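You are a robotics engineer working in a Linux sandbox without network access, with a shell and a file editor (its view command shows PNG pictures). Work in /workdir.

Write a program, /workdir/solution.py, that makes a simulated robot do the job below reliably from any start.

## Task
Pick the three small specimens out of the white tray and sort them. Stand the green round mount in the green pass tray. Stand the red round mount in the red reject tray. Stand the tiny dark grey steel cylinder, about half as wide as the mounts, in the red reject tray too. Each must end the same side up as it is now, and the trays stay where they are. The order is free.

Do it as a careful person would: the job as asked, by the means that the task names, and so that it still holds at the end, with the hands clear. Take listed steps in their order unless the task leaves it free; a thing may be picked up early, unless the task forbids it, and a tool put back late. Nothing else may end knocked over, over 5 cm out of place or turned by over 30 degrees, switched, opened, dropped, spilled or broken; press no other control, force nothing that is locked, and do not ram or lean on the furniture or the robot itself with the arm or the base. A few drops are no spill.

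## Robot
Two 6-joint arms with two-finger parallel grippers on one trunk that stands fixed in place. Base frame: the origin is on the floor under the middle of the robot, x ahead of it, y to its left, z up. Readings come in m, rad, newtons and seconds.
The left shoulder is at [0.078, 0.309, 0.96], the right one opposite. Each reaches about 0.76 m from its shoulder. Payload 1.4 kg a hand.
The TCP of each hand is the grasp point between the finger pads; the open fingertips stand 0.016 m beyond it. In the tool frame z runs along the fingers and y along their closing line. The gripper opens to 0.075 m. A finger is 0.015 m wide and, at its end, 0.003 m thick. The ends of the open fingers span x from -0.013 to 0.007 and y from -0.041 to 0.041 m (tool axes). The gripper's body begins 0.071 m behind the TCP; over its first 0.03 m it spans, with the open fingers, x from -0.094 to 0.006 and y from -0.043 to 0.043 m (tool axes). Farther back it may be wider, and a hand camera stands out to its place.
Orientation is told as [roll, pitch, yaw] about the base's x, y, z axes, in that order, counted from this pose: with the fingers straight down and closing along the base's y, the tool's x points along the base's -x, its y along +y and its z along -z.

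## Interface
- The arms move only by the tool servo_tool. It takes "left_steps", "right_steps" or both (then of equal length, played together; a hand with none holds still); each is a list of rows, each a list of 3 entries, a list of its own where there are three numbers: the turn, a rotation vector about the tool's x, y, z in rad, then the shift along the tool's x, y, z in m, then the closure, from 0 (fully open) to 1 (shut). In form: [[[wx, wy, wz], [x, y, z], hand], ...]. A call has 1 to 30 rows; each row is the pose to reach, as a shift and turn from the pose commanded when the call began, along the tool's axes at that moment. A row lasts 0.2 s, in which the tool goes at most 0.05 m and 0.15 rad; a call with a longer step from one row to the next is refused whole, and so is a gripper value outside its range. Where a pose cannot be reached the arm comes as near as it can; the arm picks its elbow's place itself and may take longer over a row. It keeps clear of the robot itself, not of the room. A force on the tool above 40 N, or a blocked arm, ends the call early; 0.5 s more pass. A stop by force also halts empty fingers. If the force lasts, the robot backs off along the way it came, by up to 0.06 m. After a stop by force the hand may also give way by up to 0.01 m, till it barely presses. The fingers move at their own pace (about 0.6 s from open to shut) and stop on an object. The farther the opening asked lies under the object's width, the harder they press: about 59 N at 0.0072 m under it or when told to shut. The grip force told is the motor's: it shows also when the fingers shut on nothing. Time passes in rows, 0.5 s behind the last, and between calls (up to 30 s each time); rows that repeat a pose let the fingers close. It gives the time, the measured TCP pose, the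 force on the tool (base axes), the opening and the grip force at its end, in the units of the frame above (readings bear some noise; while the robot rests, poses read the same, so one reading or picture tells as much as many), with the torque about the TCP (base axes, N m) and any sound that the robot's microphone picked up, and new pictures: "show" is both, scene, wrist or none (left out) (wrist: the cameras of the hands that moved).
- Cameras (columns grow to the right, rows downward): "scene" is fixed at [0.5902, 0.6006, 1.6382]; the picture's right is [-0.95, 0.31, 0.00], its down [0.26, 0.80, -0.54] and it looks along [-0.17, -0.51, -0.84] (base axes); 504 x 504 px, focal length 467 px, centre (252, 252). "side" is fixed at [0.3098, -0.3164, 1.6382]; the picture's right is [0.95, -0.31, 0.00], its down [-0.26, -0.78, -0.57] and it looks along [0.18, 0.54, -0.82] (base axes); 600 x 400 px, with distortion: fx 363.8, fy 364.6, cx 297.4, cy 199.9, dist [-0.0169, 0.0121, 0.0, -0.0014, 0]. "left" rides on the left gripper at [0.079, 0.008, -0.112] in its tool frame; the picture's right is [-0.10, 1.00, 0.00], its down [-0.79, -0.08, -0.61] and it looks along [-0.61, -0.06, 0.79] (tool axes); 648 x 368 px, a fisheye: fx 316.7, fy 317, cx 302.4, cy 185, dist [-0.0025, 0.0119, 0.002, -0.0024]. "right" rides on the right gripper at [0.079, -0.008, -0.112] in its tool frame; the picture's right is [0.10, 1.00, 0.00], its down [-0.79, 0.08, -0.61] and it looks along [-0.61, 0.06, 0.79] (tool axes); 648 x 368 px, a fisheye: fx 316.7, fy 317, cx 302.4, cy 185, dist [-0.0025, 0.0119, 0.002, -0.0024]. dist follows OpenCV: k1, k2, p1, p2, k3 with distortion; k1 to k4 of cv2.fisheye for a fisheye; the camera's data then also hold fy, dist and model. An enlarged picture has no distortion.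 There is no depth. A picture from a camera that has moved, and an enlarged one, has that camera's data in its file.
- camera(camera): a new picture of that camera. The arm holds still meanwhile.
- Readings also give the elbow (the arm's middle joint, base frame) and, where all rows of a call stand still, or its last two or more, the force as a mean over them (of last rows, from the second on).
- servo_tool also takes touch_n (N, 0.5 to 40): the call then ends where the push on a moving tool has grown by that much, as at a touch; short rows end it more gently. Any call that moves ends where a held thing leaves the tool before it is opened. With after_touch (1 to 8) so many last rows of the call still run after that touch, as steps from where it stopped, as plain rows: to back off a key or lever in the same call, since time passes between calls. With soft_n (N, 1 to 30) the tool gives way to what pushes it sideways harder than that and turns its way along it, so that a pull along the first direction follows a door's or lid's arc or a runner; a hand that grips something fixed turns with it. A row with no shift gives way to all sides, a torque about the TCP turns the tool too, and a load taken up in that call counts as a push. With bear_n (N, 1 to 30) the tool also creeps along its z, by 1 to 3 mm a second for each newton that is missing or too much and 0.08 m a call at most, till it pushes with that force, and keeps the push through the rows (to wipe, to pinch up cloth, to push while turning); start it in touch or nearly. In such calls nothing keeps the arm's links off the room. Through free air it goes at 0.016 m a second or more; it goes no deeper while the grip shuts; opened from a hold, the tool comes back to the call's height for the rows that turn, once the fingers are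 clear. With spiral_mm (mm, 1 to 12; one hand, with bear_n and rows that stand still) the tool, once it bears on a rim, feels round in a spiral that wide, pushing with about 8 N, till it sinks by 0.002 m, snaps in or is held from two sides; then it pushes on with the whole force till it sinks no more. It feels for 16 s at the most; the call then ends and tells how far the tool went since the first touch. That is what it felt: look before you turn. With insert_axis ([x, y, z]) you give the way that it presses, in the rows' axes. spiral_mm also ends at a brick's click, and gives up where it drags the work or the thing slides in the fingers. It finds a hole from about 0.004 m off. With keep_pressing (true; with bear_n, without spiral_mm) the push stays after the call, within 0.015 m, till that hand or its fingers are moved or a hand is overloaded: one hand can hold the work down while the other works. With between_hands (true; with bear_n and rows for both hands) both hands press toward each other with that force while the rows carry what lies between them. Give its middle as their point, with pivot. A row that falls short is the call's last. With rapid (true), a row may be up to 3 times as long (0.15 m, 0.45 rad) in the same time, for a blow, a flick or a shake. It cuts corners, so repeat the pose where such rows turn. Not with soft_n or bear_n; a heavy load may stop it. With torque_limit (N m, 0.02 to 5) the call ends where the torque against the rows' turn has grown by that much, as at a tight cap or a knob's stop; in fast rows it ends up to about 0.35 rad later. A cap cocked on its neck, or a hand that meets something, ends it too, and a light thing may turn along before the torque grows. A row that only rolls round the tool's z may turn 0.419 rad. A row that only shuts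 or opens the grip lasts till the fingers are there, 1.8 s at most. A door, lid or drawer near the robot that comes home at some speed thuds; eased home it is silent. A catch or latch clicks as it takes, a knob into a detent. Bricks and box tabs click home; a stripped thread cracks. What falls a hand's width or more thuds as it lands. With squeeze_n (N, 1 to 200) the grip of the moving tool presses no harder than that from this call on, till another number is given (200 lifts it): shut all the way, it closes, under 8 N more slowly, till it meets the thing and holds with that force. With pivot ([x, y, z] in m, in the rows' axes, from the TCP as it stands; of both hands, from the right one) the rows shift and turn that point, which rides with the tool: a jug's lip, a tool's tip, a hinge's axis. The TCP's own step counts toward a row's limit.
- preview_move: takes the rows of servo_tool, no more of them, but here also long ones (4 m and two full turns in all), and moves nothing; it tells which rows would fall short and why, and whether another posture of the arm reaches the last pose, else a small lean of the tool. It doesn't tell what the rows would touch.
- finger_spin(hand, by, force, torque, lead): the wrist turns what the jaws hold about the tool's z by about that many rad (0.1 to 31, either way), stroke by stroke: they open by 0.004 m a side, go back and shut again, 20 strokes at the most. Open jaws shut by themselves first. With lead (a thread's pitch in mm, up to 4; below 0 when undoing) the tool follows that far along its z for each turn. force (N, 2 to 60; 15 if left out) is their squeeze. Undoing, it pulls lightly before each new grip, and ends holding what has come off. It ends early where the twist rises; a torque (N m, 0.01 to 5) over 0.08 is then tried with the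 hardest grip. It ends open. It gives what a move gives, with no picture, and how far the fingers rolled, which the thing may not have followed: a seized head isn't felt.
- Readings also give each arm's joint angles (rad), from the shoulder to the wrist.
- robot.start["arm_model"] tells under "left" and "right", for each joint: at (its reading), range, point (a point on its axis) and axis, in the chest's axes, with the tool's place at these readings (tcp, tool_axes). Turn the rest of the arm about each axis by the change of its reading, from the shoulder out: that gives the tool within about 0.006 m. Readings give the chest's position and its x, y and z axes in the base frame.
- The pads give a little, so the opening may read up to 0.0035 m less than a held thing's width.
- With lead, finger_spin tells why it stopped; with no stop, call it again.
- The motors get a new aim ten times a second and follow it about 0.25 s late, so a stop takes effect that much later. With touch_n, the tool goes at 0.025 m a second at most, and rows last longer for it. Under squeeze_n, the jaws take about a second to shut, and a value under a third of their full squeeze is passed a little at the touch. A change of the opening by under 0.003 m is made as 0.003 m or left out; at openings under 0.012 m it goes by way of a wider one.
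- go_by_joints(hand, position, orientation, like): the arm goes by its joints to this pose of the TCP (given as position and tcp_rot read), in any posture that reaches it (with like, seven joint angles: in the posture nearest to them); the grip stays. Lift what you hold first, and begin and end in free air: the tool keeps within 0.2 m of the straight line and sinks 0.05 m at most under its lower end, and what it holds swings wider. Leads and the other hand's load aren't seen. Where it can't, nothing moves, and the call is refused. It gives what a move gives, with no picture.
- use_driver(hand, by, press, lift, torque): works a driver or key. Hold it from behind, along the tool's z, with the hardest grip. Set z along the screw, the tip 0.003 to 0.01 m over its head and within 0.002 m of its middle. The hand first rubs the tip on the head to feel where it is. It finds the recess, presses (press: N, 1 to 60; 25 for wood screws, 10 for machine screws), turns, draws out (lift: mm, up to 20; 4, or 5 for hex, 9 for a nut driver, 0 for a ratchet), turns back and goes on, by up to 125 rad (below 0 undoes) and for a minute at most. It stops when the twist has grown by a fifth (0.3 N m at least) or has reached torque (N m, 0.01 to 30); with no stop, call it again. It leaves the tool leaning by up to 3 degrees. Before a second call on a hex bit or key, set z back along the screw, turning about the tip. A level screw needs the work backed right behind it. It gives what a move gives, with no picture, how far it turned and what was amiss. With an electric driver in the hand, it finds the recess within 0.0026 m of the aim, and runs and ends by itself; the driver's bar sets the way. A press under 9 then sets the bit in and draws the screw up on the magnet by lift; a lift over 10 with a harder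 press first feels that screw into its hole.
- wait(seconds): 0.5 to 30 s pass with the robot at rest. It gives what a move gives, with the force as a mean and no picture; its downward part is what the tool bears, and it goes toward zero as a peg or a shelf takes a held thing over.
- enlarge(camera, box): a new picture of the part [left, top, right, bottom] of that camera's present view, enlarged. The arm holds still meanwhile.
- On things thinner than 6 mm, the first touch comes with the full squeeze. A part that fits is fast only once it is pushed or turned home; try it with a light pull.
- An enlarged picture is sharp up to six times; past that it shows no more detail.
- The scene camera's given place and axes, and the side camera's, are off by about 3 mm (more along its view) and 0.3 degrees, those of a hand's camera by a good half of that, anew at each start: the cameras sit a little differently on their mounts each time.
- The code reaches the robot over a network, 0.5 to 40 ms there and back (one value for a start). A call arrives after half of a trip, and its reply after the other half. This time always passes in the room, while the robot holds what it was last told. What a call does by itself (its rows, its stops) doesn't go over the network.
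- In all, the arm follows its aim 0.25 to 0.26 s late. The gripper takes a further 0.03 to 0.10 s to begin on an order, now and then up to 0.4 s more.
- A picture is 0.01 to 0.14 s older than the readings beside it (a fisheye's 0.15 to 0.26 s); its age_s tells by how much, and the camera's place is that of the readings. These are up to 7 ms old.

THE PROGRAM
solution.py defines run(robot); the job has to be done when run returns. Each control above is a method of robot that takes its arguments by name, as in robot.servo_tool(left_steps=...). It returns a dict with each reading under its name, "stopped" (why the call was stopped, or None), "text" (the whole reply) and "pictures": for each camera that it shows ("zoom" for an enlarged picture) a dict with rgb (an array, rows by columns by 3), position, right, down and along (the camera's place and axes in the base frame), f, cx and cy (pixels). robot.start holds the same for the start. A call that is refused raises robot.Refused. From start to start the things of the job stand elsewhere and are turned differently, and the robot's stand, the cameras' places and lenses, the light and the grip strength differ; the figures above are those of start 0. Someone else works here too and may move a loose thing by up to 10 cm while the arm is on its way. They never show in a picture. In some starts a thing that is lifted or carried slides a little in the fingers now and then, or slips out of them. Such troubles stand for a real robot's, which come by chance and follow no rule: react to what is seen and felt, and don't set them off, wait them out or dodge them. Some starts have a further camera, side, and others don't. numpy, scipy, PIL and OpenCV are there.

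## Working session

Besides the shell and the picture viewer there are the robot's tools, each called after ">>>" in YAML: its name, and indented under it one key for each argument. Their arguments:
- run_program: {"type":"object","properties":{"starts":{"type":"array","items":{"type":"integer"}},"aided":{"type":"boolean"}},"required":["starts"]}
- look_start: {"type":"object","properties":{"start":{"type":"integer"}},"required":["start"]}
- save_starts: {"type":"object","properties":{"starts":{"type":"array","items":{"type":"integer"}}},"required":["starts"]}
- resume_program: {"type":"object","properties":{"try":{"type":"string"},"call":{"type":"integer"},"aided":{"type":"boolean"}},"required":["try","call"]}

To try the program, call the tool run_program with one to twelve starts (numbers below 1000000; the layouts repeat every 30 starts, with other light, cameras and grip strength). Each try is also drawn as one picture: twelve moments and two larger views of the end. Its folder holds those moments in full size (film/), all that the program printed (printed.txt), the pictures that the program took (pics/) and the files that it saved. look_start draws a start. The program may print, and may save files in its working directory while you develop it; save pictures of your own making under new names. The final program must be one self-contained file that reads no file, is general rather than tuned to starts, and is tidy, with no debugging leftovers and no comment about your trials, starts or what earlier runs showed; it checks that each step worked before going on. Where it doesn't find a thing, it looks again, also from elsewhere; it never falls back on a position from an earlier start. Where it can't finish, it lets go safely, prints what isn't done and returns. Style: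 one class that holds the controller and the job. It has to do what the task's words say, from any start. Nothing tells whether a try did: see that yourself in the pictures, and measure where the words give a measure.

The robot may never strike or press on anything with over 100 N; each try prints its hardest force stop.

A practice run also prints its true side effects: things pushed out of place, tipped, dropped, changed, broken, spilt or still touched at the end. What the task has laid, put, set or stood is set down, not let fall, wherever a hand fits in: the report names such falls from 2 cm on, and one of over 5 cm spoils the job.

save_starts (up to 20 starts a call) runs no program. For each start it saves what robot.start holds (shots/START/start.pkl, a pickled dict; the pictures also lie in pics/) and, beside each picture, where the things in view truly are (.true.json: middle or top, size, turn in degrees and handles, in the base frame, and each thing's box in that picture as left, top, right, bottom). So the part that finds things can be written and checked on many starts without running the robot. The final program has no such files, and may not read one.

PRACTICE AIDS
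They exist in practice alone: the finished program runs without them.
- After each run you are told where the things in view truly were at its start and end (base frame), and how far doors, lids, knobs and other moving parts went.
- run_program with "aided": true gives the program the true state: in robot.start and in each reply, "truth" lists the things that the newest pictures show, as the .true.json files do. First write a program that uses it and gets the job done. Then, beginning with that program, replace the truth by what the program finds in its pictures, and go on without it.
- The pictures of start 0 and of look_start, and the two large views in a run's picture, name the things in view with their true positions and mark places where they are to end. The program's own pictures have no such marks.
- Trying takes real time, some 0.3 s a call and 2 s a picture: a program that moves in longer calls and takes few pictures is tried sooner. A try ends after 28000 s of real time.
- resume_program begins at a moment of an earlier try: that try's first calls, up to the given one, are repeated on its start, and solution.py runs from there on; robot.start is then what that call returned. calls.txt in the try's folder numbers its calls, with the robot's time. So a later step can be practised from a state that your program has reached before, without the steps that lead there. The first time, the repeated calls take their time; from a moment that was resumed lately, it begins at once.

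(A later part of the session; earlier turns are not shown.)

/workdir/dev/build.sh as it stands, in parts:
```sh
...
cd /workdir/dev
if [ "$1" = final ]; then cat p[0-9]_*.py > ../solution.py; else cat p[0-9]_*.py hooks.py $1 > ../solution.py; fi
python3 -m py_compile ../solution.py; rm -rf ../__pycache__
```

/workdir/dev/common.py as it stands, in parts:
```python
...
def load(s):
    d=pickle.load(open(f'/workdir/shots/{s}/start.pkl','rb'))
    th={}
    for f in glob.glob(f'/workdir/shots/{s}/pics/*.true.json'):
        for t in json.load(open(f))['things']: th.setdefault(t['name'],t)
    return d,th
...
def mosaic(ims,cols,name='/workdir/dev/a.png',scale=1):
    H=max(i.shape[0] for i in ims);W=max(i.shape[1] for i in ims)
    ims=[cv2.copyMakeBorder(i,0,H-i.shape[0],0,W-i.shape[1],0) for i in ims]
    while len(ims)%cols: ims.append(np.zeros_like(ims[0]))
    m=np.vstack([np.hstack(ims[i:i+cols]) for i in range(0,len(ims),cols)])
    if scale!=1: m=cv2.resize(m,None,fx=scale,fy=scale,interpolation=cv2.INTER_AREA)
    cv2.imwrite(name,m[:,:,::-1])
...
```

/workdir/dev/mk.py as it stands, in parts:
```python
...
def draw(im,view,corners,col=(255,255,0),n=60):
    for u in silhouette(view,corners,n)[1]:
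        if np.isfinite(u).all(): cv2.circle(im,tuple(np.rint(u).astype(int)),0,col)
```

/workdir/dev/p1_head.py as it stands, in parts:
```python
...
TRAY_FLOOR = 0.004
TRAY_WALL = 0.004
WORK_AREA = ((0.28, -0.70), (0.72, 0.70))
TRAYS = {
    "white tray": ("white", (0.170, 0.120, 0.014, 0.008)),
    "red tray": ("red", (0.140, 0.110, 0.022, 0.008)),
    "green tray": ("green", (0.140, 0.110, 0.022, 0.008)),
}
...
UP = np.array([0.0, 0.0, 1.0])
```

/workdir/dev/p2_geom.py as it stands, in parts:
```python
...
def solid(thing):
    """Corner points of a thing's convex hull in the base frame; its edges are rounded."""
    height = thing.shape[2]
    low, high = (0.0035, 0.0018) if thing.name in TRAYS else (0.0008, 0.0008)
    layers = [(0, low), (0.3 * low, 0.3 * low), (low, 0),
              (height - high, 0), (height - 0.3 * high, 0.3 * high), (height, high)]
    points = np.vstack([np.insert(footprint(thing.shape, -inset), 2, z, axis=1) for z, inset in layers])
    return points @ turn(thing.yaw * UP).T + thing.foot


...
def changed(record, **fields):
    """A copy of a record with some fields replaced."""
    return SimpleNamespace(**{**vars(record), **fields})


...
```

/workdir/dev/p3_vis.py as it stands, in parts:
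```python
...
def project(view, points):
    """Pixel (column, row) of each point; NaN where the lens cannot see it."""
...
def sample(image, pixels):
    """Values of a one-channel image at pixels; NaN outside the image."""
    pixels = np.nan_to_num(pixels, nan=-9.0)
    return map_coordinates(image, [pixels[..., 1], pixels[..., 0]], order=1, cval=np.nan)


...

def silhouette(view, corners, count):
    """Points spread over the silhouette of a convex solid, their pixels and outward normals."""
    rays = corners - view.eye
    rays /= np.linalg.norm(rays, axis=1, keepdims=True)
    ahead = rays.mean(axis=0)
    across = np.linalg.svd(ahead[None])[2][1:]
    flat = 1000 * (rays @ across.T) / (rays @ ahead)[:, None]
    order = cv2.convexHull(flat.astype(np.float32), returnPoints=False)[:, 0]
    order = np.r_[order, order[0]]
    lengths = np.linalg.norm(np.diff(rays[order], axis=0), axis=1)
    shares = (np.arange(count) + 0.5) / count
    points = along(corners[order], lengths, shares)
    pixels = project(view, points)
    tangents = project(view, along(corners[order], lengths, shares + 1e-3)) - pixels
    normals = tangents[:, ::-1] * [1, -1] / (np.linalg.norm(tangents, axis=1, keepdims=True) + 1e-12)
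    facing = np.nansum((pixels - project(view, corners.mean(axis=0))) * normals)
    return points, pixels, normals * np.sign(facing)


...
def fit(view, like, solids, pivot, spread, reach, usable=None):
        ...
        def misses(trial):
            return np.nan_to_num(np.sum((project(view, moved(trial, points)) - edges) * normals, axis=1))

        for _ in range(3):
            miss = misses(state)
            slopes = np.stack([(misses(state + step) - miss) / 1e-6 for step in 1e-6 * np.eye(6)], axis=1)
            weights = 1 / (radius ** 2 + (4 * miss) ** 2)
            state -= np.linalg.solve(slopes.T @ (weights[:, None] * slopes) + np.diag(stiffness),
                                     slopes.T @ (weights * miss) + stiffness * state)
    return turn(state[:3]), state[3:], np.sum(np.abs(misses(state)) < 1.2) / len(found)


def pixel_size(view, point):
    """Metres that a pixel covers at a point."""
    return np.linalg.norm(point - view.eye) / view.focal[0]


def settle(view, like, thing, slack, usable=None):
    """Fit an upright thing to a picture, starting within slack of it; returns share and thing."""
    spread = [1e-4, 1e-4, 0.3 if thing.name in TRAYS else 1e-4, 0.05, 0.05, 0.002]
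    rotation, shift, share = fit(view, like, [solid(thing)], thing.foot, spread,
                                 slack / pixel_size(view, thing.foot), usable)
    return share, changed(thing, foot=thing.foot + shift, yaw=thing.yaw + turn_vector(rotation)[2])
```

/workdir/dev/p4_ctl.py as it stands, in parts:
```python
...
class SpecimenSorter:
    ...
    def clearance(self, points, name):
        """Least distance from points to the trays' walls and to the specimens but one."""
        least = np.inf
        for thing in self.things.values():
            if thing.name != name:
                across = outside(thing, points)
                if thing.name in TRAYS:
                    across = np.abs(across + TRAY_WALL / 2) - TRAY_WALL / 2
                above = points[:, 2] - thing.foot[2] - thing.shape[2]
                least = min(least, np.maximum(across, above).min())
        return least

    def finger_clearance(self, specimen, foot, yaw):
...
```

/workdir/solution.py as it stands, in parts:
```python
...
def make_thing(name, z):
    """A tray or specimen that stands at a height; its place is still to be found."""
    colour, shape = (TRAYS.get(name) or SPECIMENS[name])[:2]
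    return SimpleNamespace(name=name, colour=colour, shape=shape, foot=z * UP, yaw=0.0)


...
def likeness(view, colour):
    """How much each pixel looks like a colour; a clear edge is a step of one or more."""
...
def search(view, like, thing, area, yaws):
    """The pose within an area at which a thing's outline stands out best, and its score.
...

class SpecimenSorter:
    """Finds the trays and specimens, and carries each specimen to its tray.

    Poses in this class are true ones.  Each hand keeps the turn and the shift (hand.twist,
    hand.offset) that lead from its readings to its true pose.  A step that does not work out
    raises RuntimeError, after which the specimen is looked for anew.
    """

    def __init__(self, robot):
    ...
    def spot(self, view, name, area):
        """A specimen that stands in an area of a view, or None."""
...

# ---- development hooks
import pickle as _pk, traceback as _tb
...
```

```bash
cd /workdir/runs/006_start0; ls . pics film | head -80; cat log.txt | cut -c1-200
```

```text
.:
calls.txt
film
film.png
log.txt
pics
printed.txt
rec.pkl
solution.py

film:
00_0s.png
01_8s.png
02_13s.png
03_25s.png
04_36s.png
05_41s.png
06_52s.png
07_58s.png
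08_68s.png
09_79s.png
10_84s.png
11_91s.png

pics:
000_left.json
000_left.png
000_right.json
000_right.png
000_scene.json
000_scene.png
000_side.json
000_side.png
001_scene.json
001_scene.png
002_side.json
002_side.png
008_zoom.json
008_zoom.png
009_left.json
009_left.png
012_left.json
012_left.png
017_zoom.json
017_zoom.png
022_zoom.json
022_zoom.png
029_left.json
029_left.png
045_zoom.json
045_zoom.png
049_left.json
049_left.png
051_left.json
051_left.png
056_zoom.json
056_zoom.png
061_zoom.json
061_zoom.png
071_left.json
071_left.png
084_zoom.json
084_zoom.png
088_left.json
088_left.png
090_left.json
090_left.png
095_zoom.json
095_zoom.png
    [1] pic 1 {'camera': 'scene'}
    [2] pic 2 {'camera': 'side'}
        fit share 1.00
        fit share 0.99
        fit share 0.86
        fit share 0.56
        fit share 0.61
        fit share 0.57
  survey () -> None <white tray [546.3, 417.4, 800.0] 90> <red tray [520.1, 252.3, 800.0] 2> <green tray [547.9, -78.6, 800.0] 18>
      [3] l nip [279.6, 450.4, 959.3] lag [-0.3, 0.4, -0.6] F [2.6, 2.2, 2.6] gap 0.075 0.1
      [4] r nip [276.2, -446.4, 956.9] lag [-3.5, 3.5, -3.0] F [-0.5, 2.2, -0.8] gap 0.075 0.1
[4] t7.5 look_at (L,white tray)
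      [5] l nip [447.0, 417.2, 884.0] lag [-4.2, -0.2, -1.0] F [-3.4, -0.1, -0.2] gap 0.075 0.1
      [6] l nip [448.6, 417.5, 885.4] lag [-2.6, 0.2, 0.4] F [-3.2, -0.3, -0.7] gap 0.0601 0.1
    [7] pic 3 {'camera': 'left', 'box': [195, 63, 410, 278]}
        fit share 0.93
  check_camera (L) -> None [0.7, 3.1, -0.1]
    [8] pic 4 {'camera': 'left'}
        fit share 0.82
        fit share 0.66
        fit share 0.82
  register (L,<view>,white tray) -> True E [1.1, 0.4, -1.2] d [-5.5, 9.6, -3.2] nip [443.0, 427.3, 882.1] <white tray [546.3, 417.4, 800.0] 90>
  look_at (L,white tray) -> <view> 
  spot (<view>,green mount,([456.3, 237.4],[636.3, 597.4])) -> None 
        fit share 0.90
  spot (<view>,red mount,([456.3, 237.4],[636.3, 597.4])) -> <red mount [575.1, 417.3, 803.2] -0> 
        fit share 1.00
  spot (<view>,steel cylinder,([456.3, 237.4],[636.3, 597.4])) -> <steel cylinder [529.2, 366.4, 802.2] 0> 
  plan (<steel cylinder [529.2, 366.4, 804.0] 0>) -> (L,red tray,None) 
[8] t11.1 pick (L,steel cylinder)
[8] t11.1 look_at (L,white tray)
      [9] l nip [447.3, 416.9, 883.1] lag [-3.9, -0.5, -1.8] F [-3.2, -0.6, -1.5] gap 0.0601 0.0
    [10] pic 5 {'camera': 'left'}
        fit share 0.82
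        fit share 0.82
        fit share 0.82
  register (L,<view>,white tray) -> True E [1.2, 0.5, -1.2] d [-5.5, 9.5, -3.2] nip [447.4, 416.9, 883.2] <white tray [546.3, 417.4, 800.0] 90>
  look_at (L,white tray) -> <view> 
        fit share 0.70
  spot (<view>,green mount,([456.3, 237.4],[636.3, 597.4])) -> <green mount [519.1, 468.7, 802.5] 0> 
        fit share 0.80
  spot (<view>,red mount,([456.3, 237.4],[636.3, 597.4])) -> <red mount [574.8, 417.6, 803.3] 0> 
        fit share 0.97
  spot (<view>,steel cylinder,([456.3, 237.4],[636.3, 597.4])) -> <steel cylinder [529.2, 366.5, 802.2] -0> 
      [11] l nip [449.1, 417.6, 884.7] lag [-2.3, 0.2, -0.3] F [-2.8, 0.8, -0.7] gap 0.03 0.0
      [12] l nip [525.3, 366.6, 843.2] lag [-3.8, 0.1, 1.2] F [-3.5, 0.6, 0.1] gap 0.03 0.1
      [13] l nip [527.5, 367.0, 841.0] lag [-4.7, 0.5, -0.1] F [-3.2, 0.0, 0.7] gap 0.03 0.0
    [14] pic 6 {'camera': 'left', 'box': [208, 0, 379, 171]}
        fit share 0.72
  spot (<view>,steel cylinder,([509.2, 346.5],[549.2, 386.5])) -> <steel cylinder [530.9, 364.9, 800.5] 0> 
  close_look (L,steel cylinder) -> <steel cylinder [530.9, 364.9, 804.0] 0> E [1.2, 0.5, -1.2] d [-5.5, 9.5, 0.4] nip [527.5, 367.0, 844.5]
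      [15] l nip [537.2, 366.1, 825.1] lag [1.4, 1.6, 5.4] F [-0.4, 0.3, 2.5] gap 0.03 0.1
      [16] l nip [532.1, 363.5, 811.0] lag [2.6, 0.2, 5.9] F [1.9, 0.8, 2.3] gap 0.03 0.0
      [17] l nip [531.5, 363.8, 806.3] lag [3.2, -1.0, 6.7] F [-2.4, -0.4, 3.7] gap 0.03 0.0
      [18] l nip [531.6, 365.0, 806.5] lag [3.8, -0.7, 7.5] F [1.1, 1.0, 2.8] gap 0.03 0.1
    [19] pic 7 {'camera': 'left', 'box': [203, 51, 395, 243]}
        fit share 0.67
  spot (<view>,steel cylinder,([510.9, 344.9],[550.9, 384.9])) -> <steel cylinder [533.0, 366.3, 803.8] 0> 
  close_look (L,steel cylinder) -> <steel cylinder [533.0, 366.3, 804.0] 0> E [1.2, 0.5, -1.2] d [-5.5, 9.5, 0.5] nip [531.6, 365.0, 806.7]
      [20] l nip [532.7, 364.7, 806.9] lag [4.7, -0.9, 7.7] F [-0.2, 0.4, 2.7] gap 0.0146 30.5
      [21] l nip [524.1, 363.9, 825.2] lag [-3.3, -1.7, -8.8] F [-0.6, -0.4, -2.4] gap 0.0146 31.0
      [22] l nip [523.7, 363.9, 841.1] lag [-3.7, -1.7, -9.7] F [0.0, -0.5, -2.5] gap 0.0146 30.4
[22] t28.0 place (L,red tray,None)
      [23] l nip [478.4, 252.9, 836.8] lag [-1.3, 0.5, -5.1] F [3.8, 0.2, -1.5] gap 0.0146 30.7
    [24] pic 8 {'camera': 'left'}
        fit share 0.93
        fit share 0.93
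        fit share 0.88
  register (L,<view>,red tray) -> True E [2.1, 0.6, -1.2] d [-1.1, 3.8, -2.8] nip [482.8, 247.4, 833.5] <red tray [520.1, 252.3, 800.0] 2>
      [25] l nip [484.8, 252.1, 835.4] lag [-5.0, -0.3, -6.5] F [-4.3, -0.2, -2.2] gap 0.0146 30.4
      [26] l nip [491.6, 251.8, 843.2] lag [-2.5, -0.8, -4.1] F [-2.2, 0.1, -2.3] gap 0.0146 30.7
[26] t32.9 set_down (L,[490.1, 252.3, 804.0])
      [27] l nip [492.4, 252.4, 831.0] lag [-0.3, -0.7, 4.4] F [-0.7, -0.4, 1.8] gap 0.0146 30.5
      [28] l nip [490.8, 252.5, 813.1] lag [0.4, -0.5, 4.0] F [-0.6, -0.6, 1.3] gap 0.0146 30.4
      [29] l nip [490.3, 252.6, 807.9] lag [0.6, -0.3, 3.4] F [0.3, -1.5, 1.2] gap 0.0146 30.9
      [30] l nip [490.9, 252.1, 805.3] lag [1.2, -0.8, 3.8] F [1.1, -1.3, 1.7] gap 0.0146 30.4
      [31] l nip [491.7, 252.3, 803.5] lag [1.9, -0.6, 5.0] F [1.1, -0.9, 1.3] gap 0.0146 30.5
      [32] l nip [494.1, 251.7, 803.5] lag [4.2, -1.1, 7.9] F [0.1, -0.5, 2.8] gap 0.0146 31.2
      [33] l nip [496.2, 251.0, 803.4] lag [6.1, -1.8, 10.7] F [-0.5, -0.2, 4.9] gap 0.0146 30.7
      [34] l nip [496.3, 251.3, 803.8] lag [6.2, -1.5, 3.8] F [2.5, 0.0, -1.0] gap 0.0146 30.5
      [35] l nip [496.2, 251.0, 803.6] lag [6.1, -1.8, 3.6] F [0.9, -0.5, -1.2] gap 0.0296 0.1
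      [36] l nip [485.7, 252.7, 832.1] lag [-3.8, -0.2, -6.0] F [-0.7, 0.5, -2.7] gap 0.0296 0.1
      [37] l nip [486.5, 252.0, 841.9] lag [-3.0, -0.9, -6.2] F [0.2, 0.8, -2.9] gap 0.0296 0.0
    [38] pic 9 {'camera': 'left', 'box': [213, 11, 376, 174]}
        fit share 0.73
  spot (<view>,steel cylinder,([476.3, 231.3],[516.3, 271.3])) -> <steel cylinder [493.2, 250.1, 802.5] 0> 
  close_look (L,steel cylinder) -> <steel cylinder [493.2, 250.1, 804.0] 0> E [2.1, 0.6, -1.2] d [-1.1, 3.8, -1.2] nip [486.5, 252.0, 843.4]
[38] t45.0 look_at (L,red tray)
      [39] l nip [487.4, 252.8, 885.3] lag [-2.1, -0.2, -5.9] F [0.2, -0.7, -2.0] gap 0.0296 0.2
      [40] l nip [424.6, 253.5, 883.8] lag [-0.3, 1.2, -1.2] F [3.3, 1.0, 0.6] gap 0.0296 0.1
    [41] pic 10 {'camera': 'left'}
        fit share 0.83
        fit share 0.81
        fit share 0.84
  register (L,<view>,red tray) -> True E [1.9, 0.8, -1.2] d [-0.5, 3.2, -3.0] nip [425.1, 252.9, 882.0] <red tray [520.1, 252.3, 800.0] 2>
  look_at (L,red tray) -> <view> 
  plan (<red mount [574.8, 417.6, 804.0] 0>) -> (L,red tray,None) 
[41] t48.1 pick (L,red mount)
[41] t48.1 look_at (L,white tray)
      [42] l nip [450.5, 416.4, 885.7] lag [-0.9, -1.0, 0.7] F [-3.0, -1.3, -0.7] gap 0.0296 0.0
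    [43] pic 11 {'camera': 'left'}
        fit share 0.81
        fit share 0.81
        fit share 0.59
  register (L,<view>,white tray) -> True E [1.2, 0.4, -1.5] d [-5.8, 5.0, -3.1] nip [445.3, 418.0, 885.6] <white tray [546.3, 417.4, 800.0] 90>
  look_at (L,white tray) -> <view> 
  spot (<view>,green mount,([456.3, 237.4],[636.3, 597.4])) -> None 
        fit share 0.86
  spot (<view>,red mount,([456.3, 237.4],[636.3, 597.4])) -> <red mount [575.0, 415.4, 803.1] -0> 
      [44] l nip [445.3, 418.0, 885.7] lag [-0.9, -1.0, 0.8] F [-1.1, -0.4, 0.6] gap 0.0436 0.0
      [45] l nip [574.2, 417.2, 846.0] lag [-1.0, 1.8, 3.9] F [-5.5, -1.5, -0.2] gap 0.0436 0.0
      [46] l nip [574.3, 415.5, 844.1] lag [-1.5, 1.5, 5.2] F [-1.6, 0.2, 1.6] gap 0.0436 0.1
    [47] pic 12 {'camera': 'left', 'box': [207, 0, 379, 172]}
        fit share 0.62
  spot (<view>,red mount,([555.0, 395.4],[595.0, 435.4])) -> <red mount [577.8, 412.7, 801.4] 0> 
  close_look (L,red mount) -> <red mount [577.8, 412.7, 804.0] 0> E [1.2, 0.4, -1.5] d [-5.8, 5.0, -0.5] nip [574.3, 415.5, 846.7]
      [48] l nip [578.4, 413.0, 824.4] lag [-0.9, 1.6, 7.1] F [1.0, 0.7, 1.5] gap 0.0436 0.0
      [49] l nip [579.5, 412.9, 813.8] lag [0.8, 1.8, 7.4] F [0.4, 1.4, 1.4] gap 0.0436 0.0
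      [50] l nip [577.3, 412.2, 808.7] lag [0.2, 1.2, 7.6] F [-0.6, 0.5, 2.1] gap 0.0436 0.0
    [51] pic 13 {'camera': 'left', 'box': [205, 48, 395, 238]}
        fit share 0.70
  spot (<view>,red mount,([557.8, 392.7],[597.8, 432.7])) -> <red mount [577.4, 413.1, 804.8] 0> 
  close_look (L,red mount) -> <red mount [577.4, 413.1, 804.0] 0> E [1.2, 0.4, -1.5] d [-5.8, 5.0, -1.3] nip [577.3, 412.2, 807.9]
      [52] l nip [577.1, 412.5, 807.3] lag [0.0, 1.6, 7.0] F [-2.5, -0.6, 1.9] gap 0.0286 25.6
      [53] l nip [571.3, 410.5, 823.7] lag [-5.2, -0.3, -11.2] F [-0.2, 1.1, -3.6] gap 0.0285 25.4
      [54] l nip [572.2, 410.5, 841.7] lag [-4.3, -0.3, -11.5] F [-0.4, 0.5, -2.3] gap 0.0285 25.9
[54] t63.7 place (L,red tray,None)
      [55] l nip [543.0, 407.2, 834.3] lag [-2.9, -3.2, -7.6] F [8.8, 2.1, -1.5] gap 0.0285 26.3
      [56] l nip [527.9, 254.3, 835.8] lag [-1.9, 1.9, -6.1] F [1.9, 0.2, -1.0] gap 0.0285 25.7
      [57] l nip [525.3, 252.0, 835.7] lag [-6.0, 1.2, -11.1] F [0.2, 1.1, -3.0] gap 0.0285 25.7
      [58] l nip [531.7, 251.5, 843.6] lag [-3.6, 0.4, -8.3] F [-0.8, 0.7, -2.0] gap 0.0285 25.3
    [59] pic 14 {'camera': 'left'}
        fit share 0.43
        fit share 0.42
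        fit share 0.44
  register (L,<view>,red tray) -> True E [2.4, 0.7, -1.1] d [-1.6, 2.6, -3.3] nip [535.8, 249.5, 841.6] <red tray [520.1, 252.3, 800.0] 2>
      [60] l nip [540.0, 251.8, 842.5] lag [0.1, -0.6, 0.5] F [1.0, -0.8, -0.3] gap 0.0285 25.9
[60] t70.9 set_down (L,[540.1, 252.3, 804.0])
      [61] l nip [539.3, 252.2, 829.3] lag [-0.7, -0.7, 4.3] F [0.8, -0.2, 1.3] gap 0.0285 26.3
      [62] l nip [540.1, 252.0, 816.4] lag [-0.6, -1.1, 4.2] F [0.7, -0.3, 0.6] gap 0.0285 25.4
      [63] l nip [540.2, 252.8, 811.6] lag [-0.5, -0.7, 4.4] F [0.2, -1.1, 2.3] gap 0.0285 26.0
      [64] l nip [542.9, 252.3, 811.7] lag [2.0, -1.2, 7.4] F [0.2, -0.1, 2.6] gap 0.0285 26.0
      [65] l nip [544.7, 252.1, 811.7] lag [3.7, -1.4, 10.4] F [-1.1, -0.5, 2.7] gap 0.0285 25.5
      [66] l nip [544.8, 252.0, 812.1] lag [3.8, -1.5, 4.8] F [-0.4, -0.9, 1.1] gap 0.0285 25.4
      [67] l nip [544.7, 251.8, 812.0] lag [3.7, -1.6, 4.7] F [-0.4, 0.1, 0.3] gap 0.0445 0.0
      [68] l nip [536.6, 253.3, 829.7] lag [-3.9, -0.2, -7.4] F [0.6, -0.8, -2.2] gap 0.0445 0.0
      [69] l nip [537.0, 253.1, 840.5] lag [-3.5, -0.4, -8.9] F [0.0, -0.4, -2.8] gap 0.0445 0.1
    [70] pic 15 {'camera': 'left', 'box': [210, 10, 375, 175]}
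  spot (<view>,red mount,([524.8, 232.0],[564.8, 272.0])) -> None 
  close_look (L,red mount) -> None E [2.4, 0.7, -1.1] d [-1.6, 2.6, -3.3] nip [537.0, 253.1, 840.5]
[70] t81.0 look_at (L,red tray)
      [71] l nip [538.6, 253.0, 884.4] lag [-1.8, -0.5, -9.4] F [-0.3, -0.8, -2.3] gap 0.0445 0.1
      [72] l nip [426.7, 252.7, 882.3] lag [1.9, 0.4, -2.6] F [4.2, -0.3, 0.7] gap 0.0445 0.1
    [73] pic 16 {'camera': 'left'}
        fit share 0.88
        fit share 0.84
        fit share 0.87
  register (L,<view>,red tray) -> True E [2.1, 0.6, -1.2] d [-0.6, 2.4, -3.3] nip [427.8, 252.4, 882.4] <red tray [520.1, 252.3, 800.0] 2>
  look_at (L,red tray) -> <view> 
  plan (<green mount [519.1, 468.7, 804.0] 0>) -> (L,green tray,None) 
[73] t84.2 pick (L,green mount)
[73] t84.2 look_at (L,white tray)
      [74] l nip [450.6, 415.6, 885.4] lag [-0.8, -1.8, 0.3] F [-2.9, -1.9, -1.2] gap 0.0445 0.1
    [75] pic 17 {'camera': 'left'}
        fit share 0.82
        fit share 0.62
        fit share 0.82
  register (L,<view>,white tray) -> True E [1.1, 0.3, -1.7] d [-5.9, 5.1, -3.5] nip [445.3, 417.9, 885.1] <white tray [546.3, 417.4, 800.0] 90>
  look_at (L,white tray) -> <view> 
        fit share 0.80
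  spot (<view>,green mount,([456.3, 237.4],[636.3, 597.4])) -> <green mount [520.2, 467.6, 802.0] 0> 
      [76] l nip [445.3, 418.0, 885.2] lag [-0.8, -1.7, 0.4] F [-3.3, -1.6, 0.0] gap 0.0445 0.0
      [77] l nip [518.9, 464.4, 846.7] lag [-1.3, -3.1, 4.6] F [-3.9, -2.7, 0.8] gap 0.0445 0.0
      [78] l nip [518.0, 467.3, 840.7] lag [-3.1, -2.8, 2.5] F [-3.1, -2.4, 0.8] gap 0.0445 0.0
    [79] pic 18 {'camera': 'left', 'box': [209, 0, 381, 172]}
        fit share 0.48
  spot (<view>,green mount,([500.2, 447.6],[540.2, 487.6])) -> None 
  close_look (L,green mount) -> None E [1.1, 0.3, -1.7] d [-5.9, 5.1, -3.5] nip [518.0, 467.3, 840.7]
```

```bash
cd /workdir/dev; cat common.py mk.py; python3 -c "
from common import *
from PIL import Image
import numpy as np
r='/workdir/runs/006_start0/pics/'
ims=[np.array(Image.open(r+n).convert('RGB')) for n in ['017_zoom.png','022_zoom.png','045_zoom.png','056_zoom.png','061_zoom.png','084_zoom.png','095_zoom.png']]
print([i.shape for i in ims])
import cv2
ims=[cv2.resize(i,(450,450)) for i in ims]
mosaic(ims,4)
"
```

```text
import pickle, json, glob, os, numpy as np, cv2
def load(s):
    d=pickle.load(open(f'/workdir/shots/{s}/start.pkl','rb'))
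    th={}
    for f in glob.glob(f'/workdir/shots/{s}/pics/*.true.json'):
        for t in json.load(open(f))['things']: th.setdefault(t['name'],t)
    return d,th
def starts(): return sorted(int(x) for x in os.listdir('/workdir/shots'))
def proj(p,X):
    X=np.atleast_2d(X)-p['position']
    x,y,z=X@p['right'],X@p['down'],X@p['along']
    if p.get('model')=='fisheye':
        r=np.hypot(x,y)+1e-12; t=np.arctan2(r,z); k=p['dist']
        td=t*(1+k[0]*t**2+k[1]*t**4+k[2]*t**6+k[3]*t**8); a,b=x*td/r,y*td/r
    else:
        a,b=x/z,y/z
        if p.get('model')=='radial':
            k=p['dist']; r2=a*a+b*b; g=1+k[0]*r2+k[1]*r2**2+k[4]*r2**3
            a,b=a*g+2*k[2]*a*b+k[3]*(r2+2*a*a),b*g+k[2]*(r2+2*b*b)+2*k[3]*a*b
    return np.c_[p['cx']+p['f']*a,p['cy']+p.get('fy',p['f'])*b]
def poly(im,p,X,col,sc=1,closed=True):
    X=np.array(X,float); 
    if closed: X=np.vstack([X,X[:1]])
    P=np.vstack([np.linspace(X[i],X[i+1],10) for i in range(len(X)-1)])
    cv2.polylines(im,[np.round((proj(p,P)*sc-0.5)*16).astype(np.int32)],False,col,1,cv2.LINE_AA,4)
def box(im,p,lo,hi,col,sc=1,R=np.eye(3),t=0):
    x0,y0,z0=lo;x1,y1,z1=hi
    T=lambda X:np.array(X)@R.T+t
    for z in (z0,z1): poly(im,p,T([[x0,y0,z],[x1,y0,z],[x1,y1,z],[x0,y1,z]]),col,sc)
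    for x in (x0,x1):
        for y in (y0,y1): poly(im,p,T([[x,y,z0],[x,y,z1]]),col,sc,False)
def mosaic(ims,cols,name='/workdir/dev/a.png',scale=1):
    H=max(i.shape[0] for i in ims);W=max(i.shape[1] for i in ims)
    ims=[cv2.copyMakeBorder(i,0,H-i.shape[0],0,W-i.shape[1],0) for i in ims]
    while len(ims)%cols: ims.append(np.zeros_like(ims[0]))
    m=np.vstack([np.hstack(ims[i:i+cols]) for i in range(0,len(ims),cols)])
    if scale!=1: m=cv2.resize(m,None,fx=scale,fy=scale,interpolation=cv2.INTER_AREA)
    cv2.imwrite(name,m[:,:,::-1])
def rrect(L,W,r,n=5):
    P=[]
    for k,(sx,sy) in enumerate([(1,1),(-1,1),(-1,-1),(1,-1)]):
        for a in np.linspace(0,np.pi/2,n)+k*np.pi/2: P.append([sx*(L/2-r)+r*np.cos(a),sy*(W/2-r)+r*np.sin(a)])
    return np.array(P)
def draw_thing(im,p,t,col,sc=1):
    if 'size' not in t: return
    L,W,H=t['size']; a=np.radians(t['yaw']); R=np.array([[np.cos(a),-np.sin(a)],[np.sin(a),np.cos(a)]])
    P=rrect(L,W,0.008 if 'tray' in t['name'] else L/2,7)@R.T+t['centre'][:2]
    for z in t['foot_top_z']: poly(im,p,np.c_[P,np.full(len(P),z)],col,sc)
import glob
def core(): return ''.join(open(f).read() for f in sorted(glob.glob('/workdir/dev/p[0-9]_*.py')))
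exec(core())
TN={'white tray':'white mount tray','red tray':'red reject tray','green tray':'green pass tray','steel cylinder':'bolt section','red mount':'polished resin mount','green mount':'etched resin mount'}
def true_thing(th,n):
    t=th[TN[n]]; c,s=(TRAYS.get(n) or SPECIMENS[n])[:2]
    return SimpleNamespace(name=n,colour=c,shape=s,foot=np.array([*t['centre'][:2],t['foot_top_z'][0]]),yaw=np.radians(t['yaw']))
def draw(im,view,corners,col=(255,255,0),n=60):
    for u in silhouette(view,corners,n)[1]:
        if np.isfinite(u).all(): cv2.circle(im,tuple(np.rint(u).astype(int)),0,col)
[(648, 648, 3), (648, 648, 3), (648, 648, 3), (648, 648, 3), (648, 648, 3), (648, 648, 3), (648, 648, 3)]
```

View /workdir/dev/a.png

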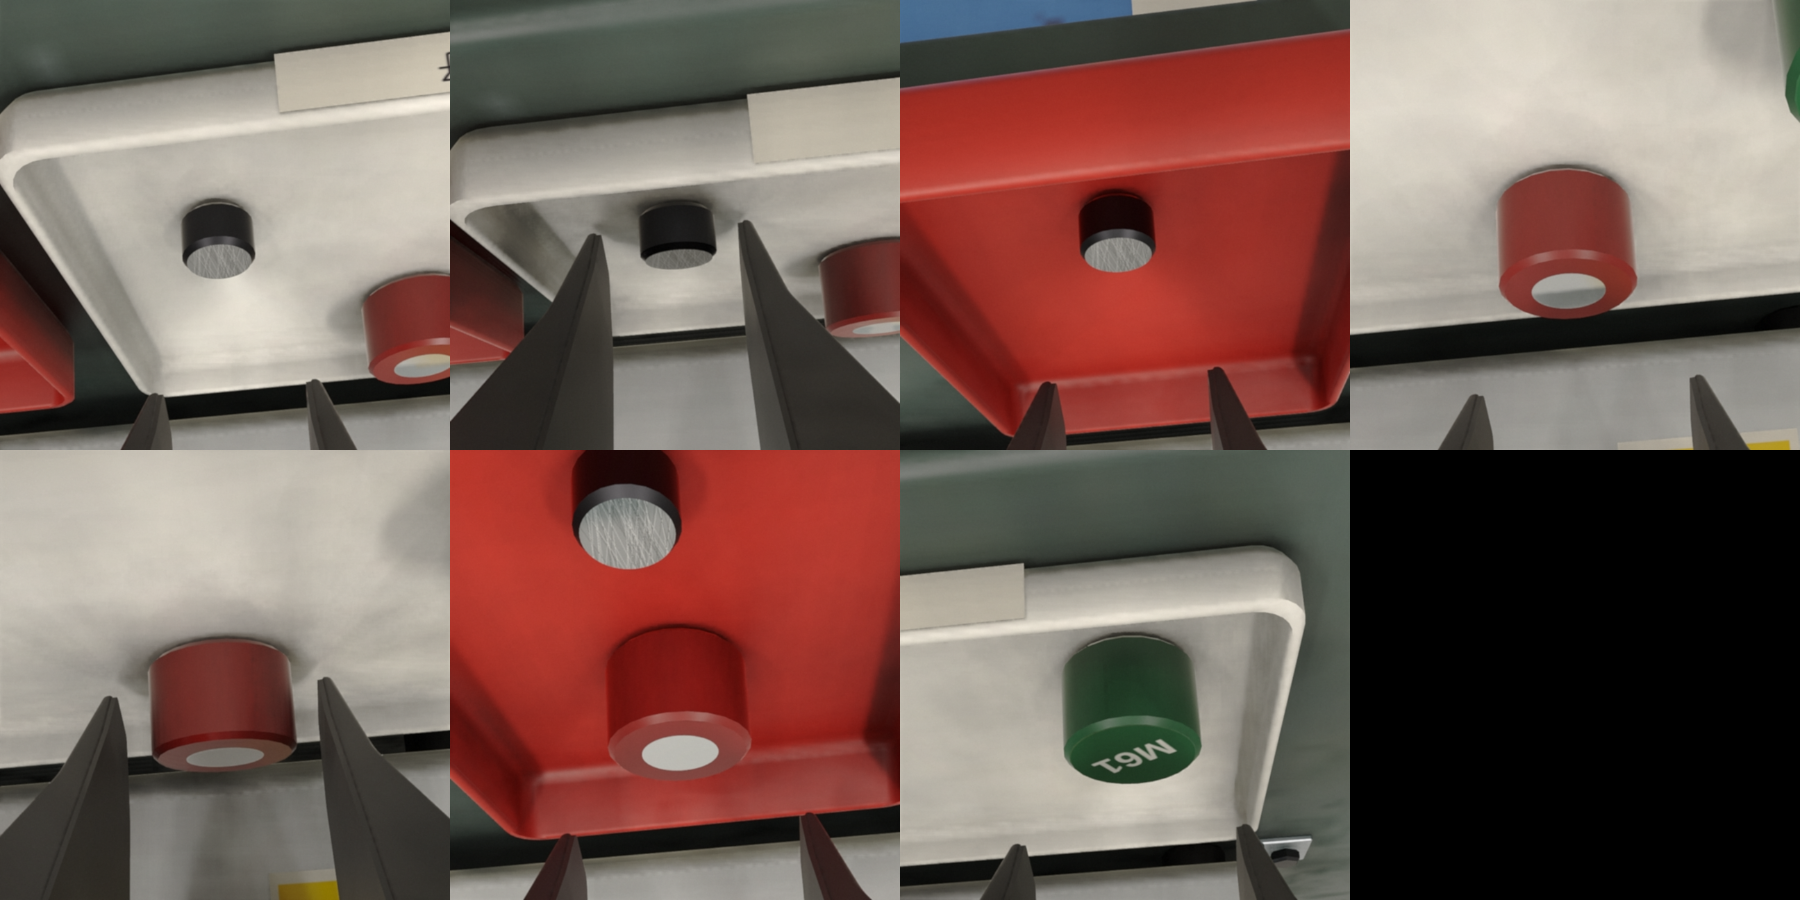

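```bash
cd /workdir/dev; cat > replay.py <<'EOF'
# replay a recorded run through the solution.py of that run; collect spot() inputs
import pickle, sys, types, copy, os, io, contextlib
def replay(folder, grab=('spot',)):
    rec=pickle.load(open(folder+'/rec.pkl','rb'))
    src=open(folder+'/solution.py').read().split('# ---- development hooks')[0]
    g={}; exec(src,g)
    class Refused(Exception): pass
    class R:
        start=rec[0][2]; i=0
        def __getattr__(s,n):
            def call(**k):
                R.i+=1
                if R.i>=len(rec): raise SystemExit
                assert rec[R.i][0]==n,(R.i,n,rec[R.i][0])
                if isinstance(rec[R.i][2],str): raise Refused(rec[R.i][2])
                return rec[R.i][2]
            return call
    R.Refused=Refused
    out=[]; S=g['SpecimenSorter']
    for n in grab:
        def mk(n):
            fn=getattr(S,n)
            def w(self,*a,**k):
                th=copy.deepcopy(self.things); o=fn(self,*a,**k); out.append(dict(fn=n,i=R.i,args=a,things=th,out=o)); return o
            setattr(S,n,w)
        mk(n)
    try:
        with contextlib.redirect_stdout(io.StringIO()): g['run'](R())
    except (SystemExit,RuntimeError) as e: pass
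    return out
if __name__=='__main__':
    for f in sys.argv[1:]:
        o=replay(f); pickle.dump(o,open(f+'/spots.pkl','wb')); print(f,len(o))
EOF
python3 replay.py /workdir/runs/006_start0
python3 - <<'EOF'
import sys; sys.path.insert(0,'/workdir/dev')
from mk import *; from common import *
o=pickle.load(open('/workdir/runs/006_start0/spots.pkl','rb'))
ims=[]
for e in o:
    v,n,area=e['args']
    if n=='green mount' and v.model=='fisheye':
        like=likeness(v,'green'); sc,t=search(v,like,make_thing(n,0.804),area,[0]); print(e['i'],sc,t.foot)
        im=v.rgb.astype(np.uint8).copy()
        ims+= [cv2.resize(im[:200,150:550],None,fx=2,fy=2), cv2.resize(np.dstack([(like*120).astype(np.uint8)]*3)[:200,150:550],None,fx=2,fy=2)]
mosaic(ims[:4],2)
EOF
```

```text
/workdir/runs/006_start0 16
8 0.43557623 [0.51531825 0.46844346 0.804     ]
10 0.451583 [0.51531825 0.46844346 0.804     ]
43 0.44284245 [0.51531825 0.46644346 0.804     ]
75 0.4606232 [0.51531825 0.46644346 0.804     ]
```

View /workdir/dev/a.png

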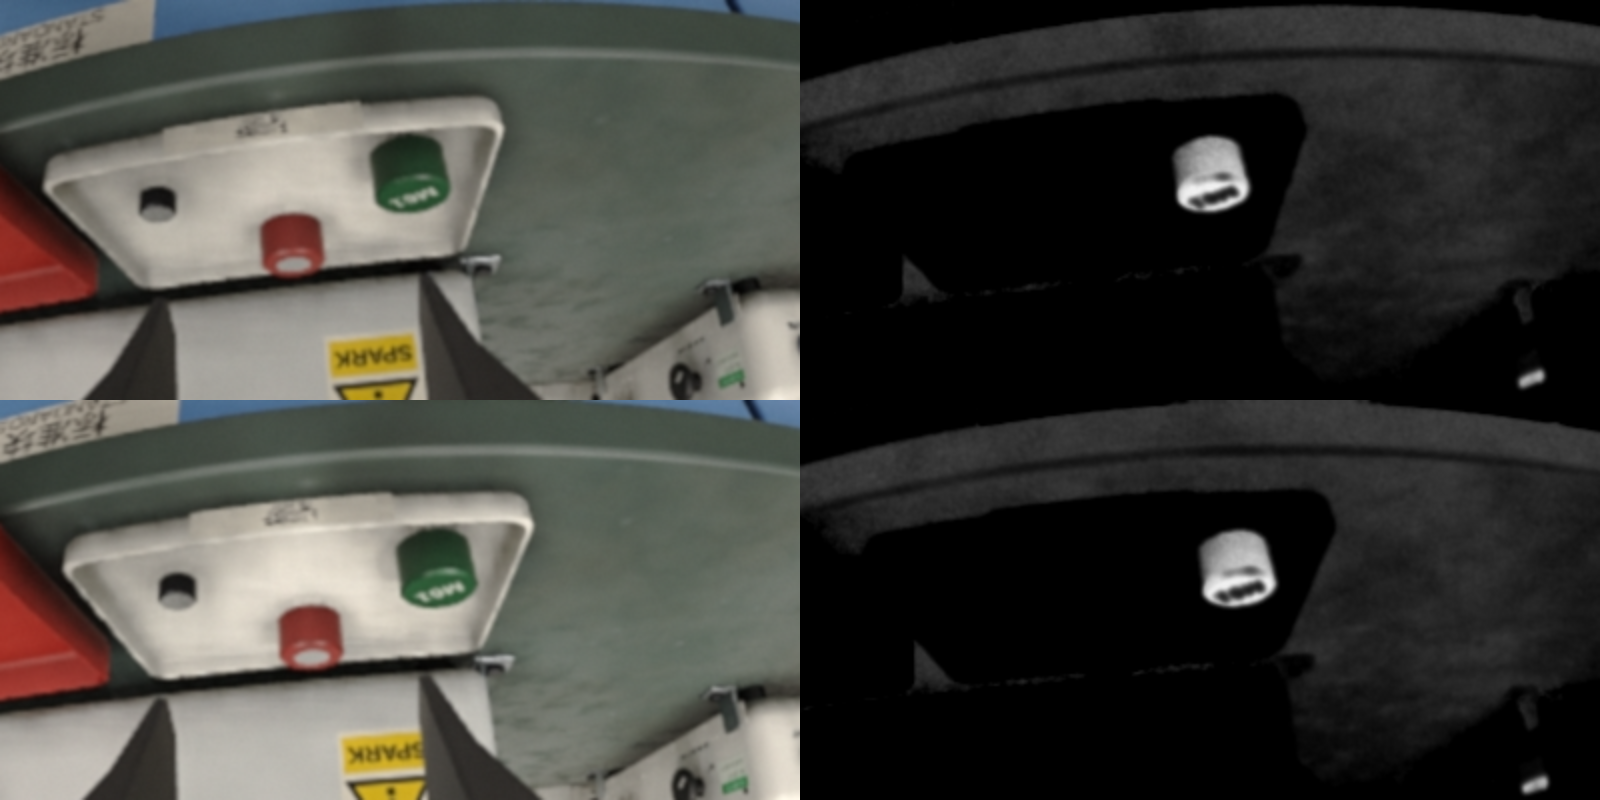

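```bash
cd /workdir/dev; python3 - <<'EOF'
import re
s=open('p3_vis.py').read()
new='''def specimen_scores(view, specimen, feet):
    """How well a view shows a specimen standing at each of some places, and how well its top mark."""
    radius, height = specimen.shape[0] / 2, specimen.shape[2]
    toward = (view.eye - feet) * [1, 1, 0]
    toward /= np.linalg.norm(toward, axis=1, keepdims=True)
    frames = np.stack([toward, np.cross(UP, toward), np.broadcast_to(UP, feet.shape)], axis=1)
    logs = np.log(cv2.GaussianBlur(view.rgb, (0, 0), 0.7) + 15)

    def ring(degrees, share, z):
        angles = np.radians(degrees)
        return np.c_[share * radius * np.cos(angles), share * radius * np.sin(angles), np.full(len(angles), z)]

    def read(images, points):
        pixels = project(view, feet[:, None] + points @ frames)
        return np.stack([sample(image, pixels) for image in images], axis=-1)

    channels = np.moveaxis(logs, -1, 0)
    middle = height / 2 * UP
    outline = np.vstack([ring(np.arange(-60, 61, 30), 1, CHAMFER), ring(np.arange(120, 241, 30), 1, height - CHAMFER / 2),
                         *(ring([-90, 90], 1, share * height) for share in (0.2, 0.5, 0.8))])
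    inner, outer = (read(channels, middle + (outline - middle) * scale) for scale in (0.86, 1.14))
    edges = np.nan_to_num(np.clip(np.linalg.norm(inner - outer, axis=-1) / 0.5, 0, 1)).mean(axis=1)
    flank = np.vstack([ring([-50, 0, 50], 1, share * height) for share in (0.45, 0.7)])
    face = np.vstack([ring([0], 0, height), ring(np.arange(0, 360, 45), 0.2, height), ring(np.arange(0, 360, 30), 0.4, height)])
    if specimen.colour == "grey":
        side = read(channels, flank).max(axis=-1).mean(axis=1)
        body = (np.median(outer.max(axis=-1), axis=1) - side) / 0.5
        mark = (read(channels, face).min(axis=-1).mean(axis=1) - side) / 0.5
    else:
        like = [likeness(view, specimen.colour)]
        side = read(like, flank).mean(axis=(1, 2))
        body = side
        mark = 2 * (1 - np.quantile(read(like, face)[..., 0], 0.25, axis=1) / np.maximum(side, 0.1))
    body, mark = (np.nan_to_num(np.clip(score, 0, 1)) for score in (body, mark))
    return edges * body, mark


def silhouette('''
s=s.replace('def silhouette(',new,1)
s=s.replace("np.sum(np.abs(misses(state)) < 1.2) / len(found)","np.sum(np.abs(misses(state)) < max(1.2, 0.0004 / pixel_size(view, pivot))) / len(found)")
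open('p3_vis.py','w').write(s)
s=open('p1_head.py').read()
s=s.replace("TRAY_WALL = 0.004\n","TRAY_WALL = 0.004\nCHAMFER = 0.0012\n")
open('p1_head.py','w').write(s)
s=open('p2_geom.py').read()
s=s.replace('''    low, high = (0.0035, 0.0018) if thing.name in TRAYS else (0.0008, 0.0008)
    layers = [(0, low), (0.3 * low, 0.3 * low), (low, 0),
              (height - high, 0), (height - 0.3 * high, 0.3 * high), (height, high)]
''','''    if thing.name in TRAYS:
        layers = [(0, 0.0035), (0.001, 0.001), (0.0035, 0),
                  (height - 0.0018, 0), (height - 0.0005, 0.0005), (height, 0.0018)]
    else:
        layers = [(CHAMFER, 0), (height - CHAMFER, 0), (height, CHAMFER)]
''')
open('p2_geom.py','w').write(s)
EOF
cat > t7.py <<'EOF'
import sys,time
from mk import *; from common import *
o=pickle.load(open('/workdir/runs/006_start0/spots.pkl','rb'))
ims=[]
for e in o:
    v,n,area=e['args']; sp=make_thing(n,0.804)
    step=0.0015
    feet=np.stack(np.meshgrid(np.arange(area[0][0],area[1][0],step),np.arange(area[0][1],area[1][1],step),[0.804]),-1).reshape(-1,3)
    t=time.time(); b,m=specimen_scores(v,sp,feet); sc=b*(0.6+0.4*m); i=sc.argmax(); t=time.time()-t
    far=np.linalg.norm(feet-feet[i],axis=1)>0.015; j=np.where(far,sc,0).argmax()
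    sp=changed(sp,foot=feet[i]); sh,s2=settle(v,likeness(v,sp.colour),sp,0.002)
    print(e['i'],n,v.model,f'{t:.2f}s body {b[i]:.2f} mark {m[i]:.2f}',(feet[i]*1000).round(1),f'| 2nd {b[j]:.2f} {m[j]:.2f}',(feet[j]*1000).round(0),f'| {sh:.2f}',(s2.foot*1000).round(1))
    if v.model!='fisheye':
        im=v.rgb.astype(np.uint8).copy(); draw(im,v,solid(s2),(0,255,255),200); u=project(v,s2.foot+0.008*UP).astype(int); ims.append(im[max(u[1]-160,0):u[1]+160,max(u[0]-160,0):u[0]+160])
mosaic(ims,4,scale=1.3)
EOF
python3 t7.py
```

```text
8 green mount fisheye 0.37s body 1.00 mark 1.00 [514.8 468.4 804. ] | 2nd 0.63 1.00 [530. 470. 804.] | 0.85 [521.5 469.4 801.6]
8 red mount fisheye 0.30s body 1.00 mark 1.00 [573.3 415.9 804. ] | 2nd 0.85 1.00 [590. 416. 804.] | 0.77 [572.9 417.  803.7]
8 steel cylinder fisheye 0.44s body 0.99 mark 1.00 [523.8 367.9 804. ] | 2nd 0.85 1.00 [629. 485. 804.] | 1.00 [527.  367.1 802.9]
10 green mount fisheye 0.30s body 1.00 mark 1.00 [514.8 468.4 804. ] | 2nd 0.65 1.00 [530. 471. 804.] | 0.88 [521.7 469.6 801.6]
10 red mount fisheye 0.31s body 1.00 mark 1.00 [574.8 415.9 804. ] | 2nd 0.84 1.00 [603. 416. 804.] | 0.74 [573.  417.1 803.8]
10 steel cylinder fisheye 0.44s body 0.98 mark 1.00 [523.8 367.9 804. ] | 2nd 0.81 1.00 [630. 483. 804.] | 1.00 [527.5 367.  802.7]
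14 steel cylinder None 0.02s body 0.99 mark 1.00 [524.2 366.  804. ] | 2nd 0.24 0.76 [532. 351. 804.] | 1.00 [526.1 365.4 803.4]
19 steel cylinder None 0.01s body 0.99 mark 1.00 [530.4 365.9 804. ] | 2nd 0.43 1.00 [538. 352. 804.] | 1.00 [527.3 366.8 805.3]
38 steel cylinder None 0.01s body 1.00 mark 1.00 [489.8 250.8 804. ] | 2nd 0.24 0.00 [496. 236. 804.] | 1.00 [490.2 250.3 804.4]
43 green mount fisheye 0.31s body 1.00 mark 1.00 [514.8 466.9 804. ] | 2nd 0.64 1.00 [530. 470. 804.] | 0.87 [521.9 468.2 801.4]
43 red mount fisheye 0.31s body 1.00 mark 1.00 [571.8 414.4 804. ] | 2nd 0.85 1.00 [588. 414. 804.] | 0.83 [572.3 415.4 804. ]
47 red mount None 0.01s body 1.00 mark 1.00 [573.  411.9 804. ] | 2nd 0.77 1.00 [592. 412. 804.] | 0.85 [574.7 413.1 802.9]
51 red mount None 0.01s body 1.00 mark 1.00 [574.3 412.2 804. ] | 2nd 0.72 1.00 [592. 412. 804.] | 0.88 [573.5 413.5 805.7]
70 red mount None 0.01s body 0.95 mark 1.00 [535.3 253.  804. ] | 2nd 0.51 1.00 [550. 250. 804.] | 0.00 [535.3 253.  804. ]
75 green mount fisheye 0.31s body 1.00 mark 1.00 [514.8 466.9 804. ] | 2nd 0.64 1.00 [545. 473. 804.] | 0.87 [521.8 468.2 801.4]
79 green mount None 0.02s body 1.00 mark 1.00 [513.7 468.6 804. ] | 2nd 0.59 1.00 [530. 469. 804.] | 0.72 [519.8 468.7 802.4]
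```

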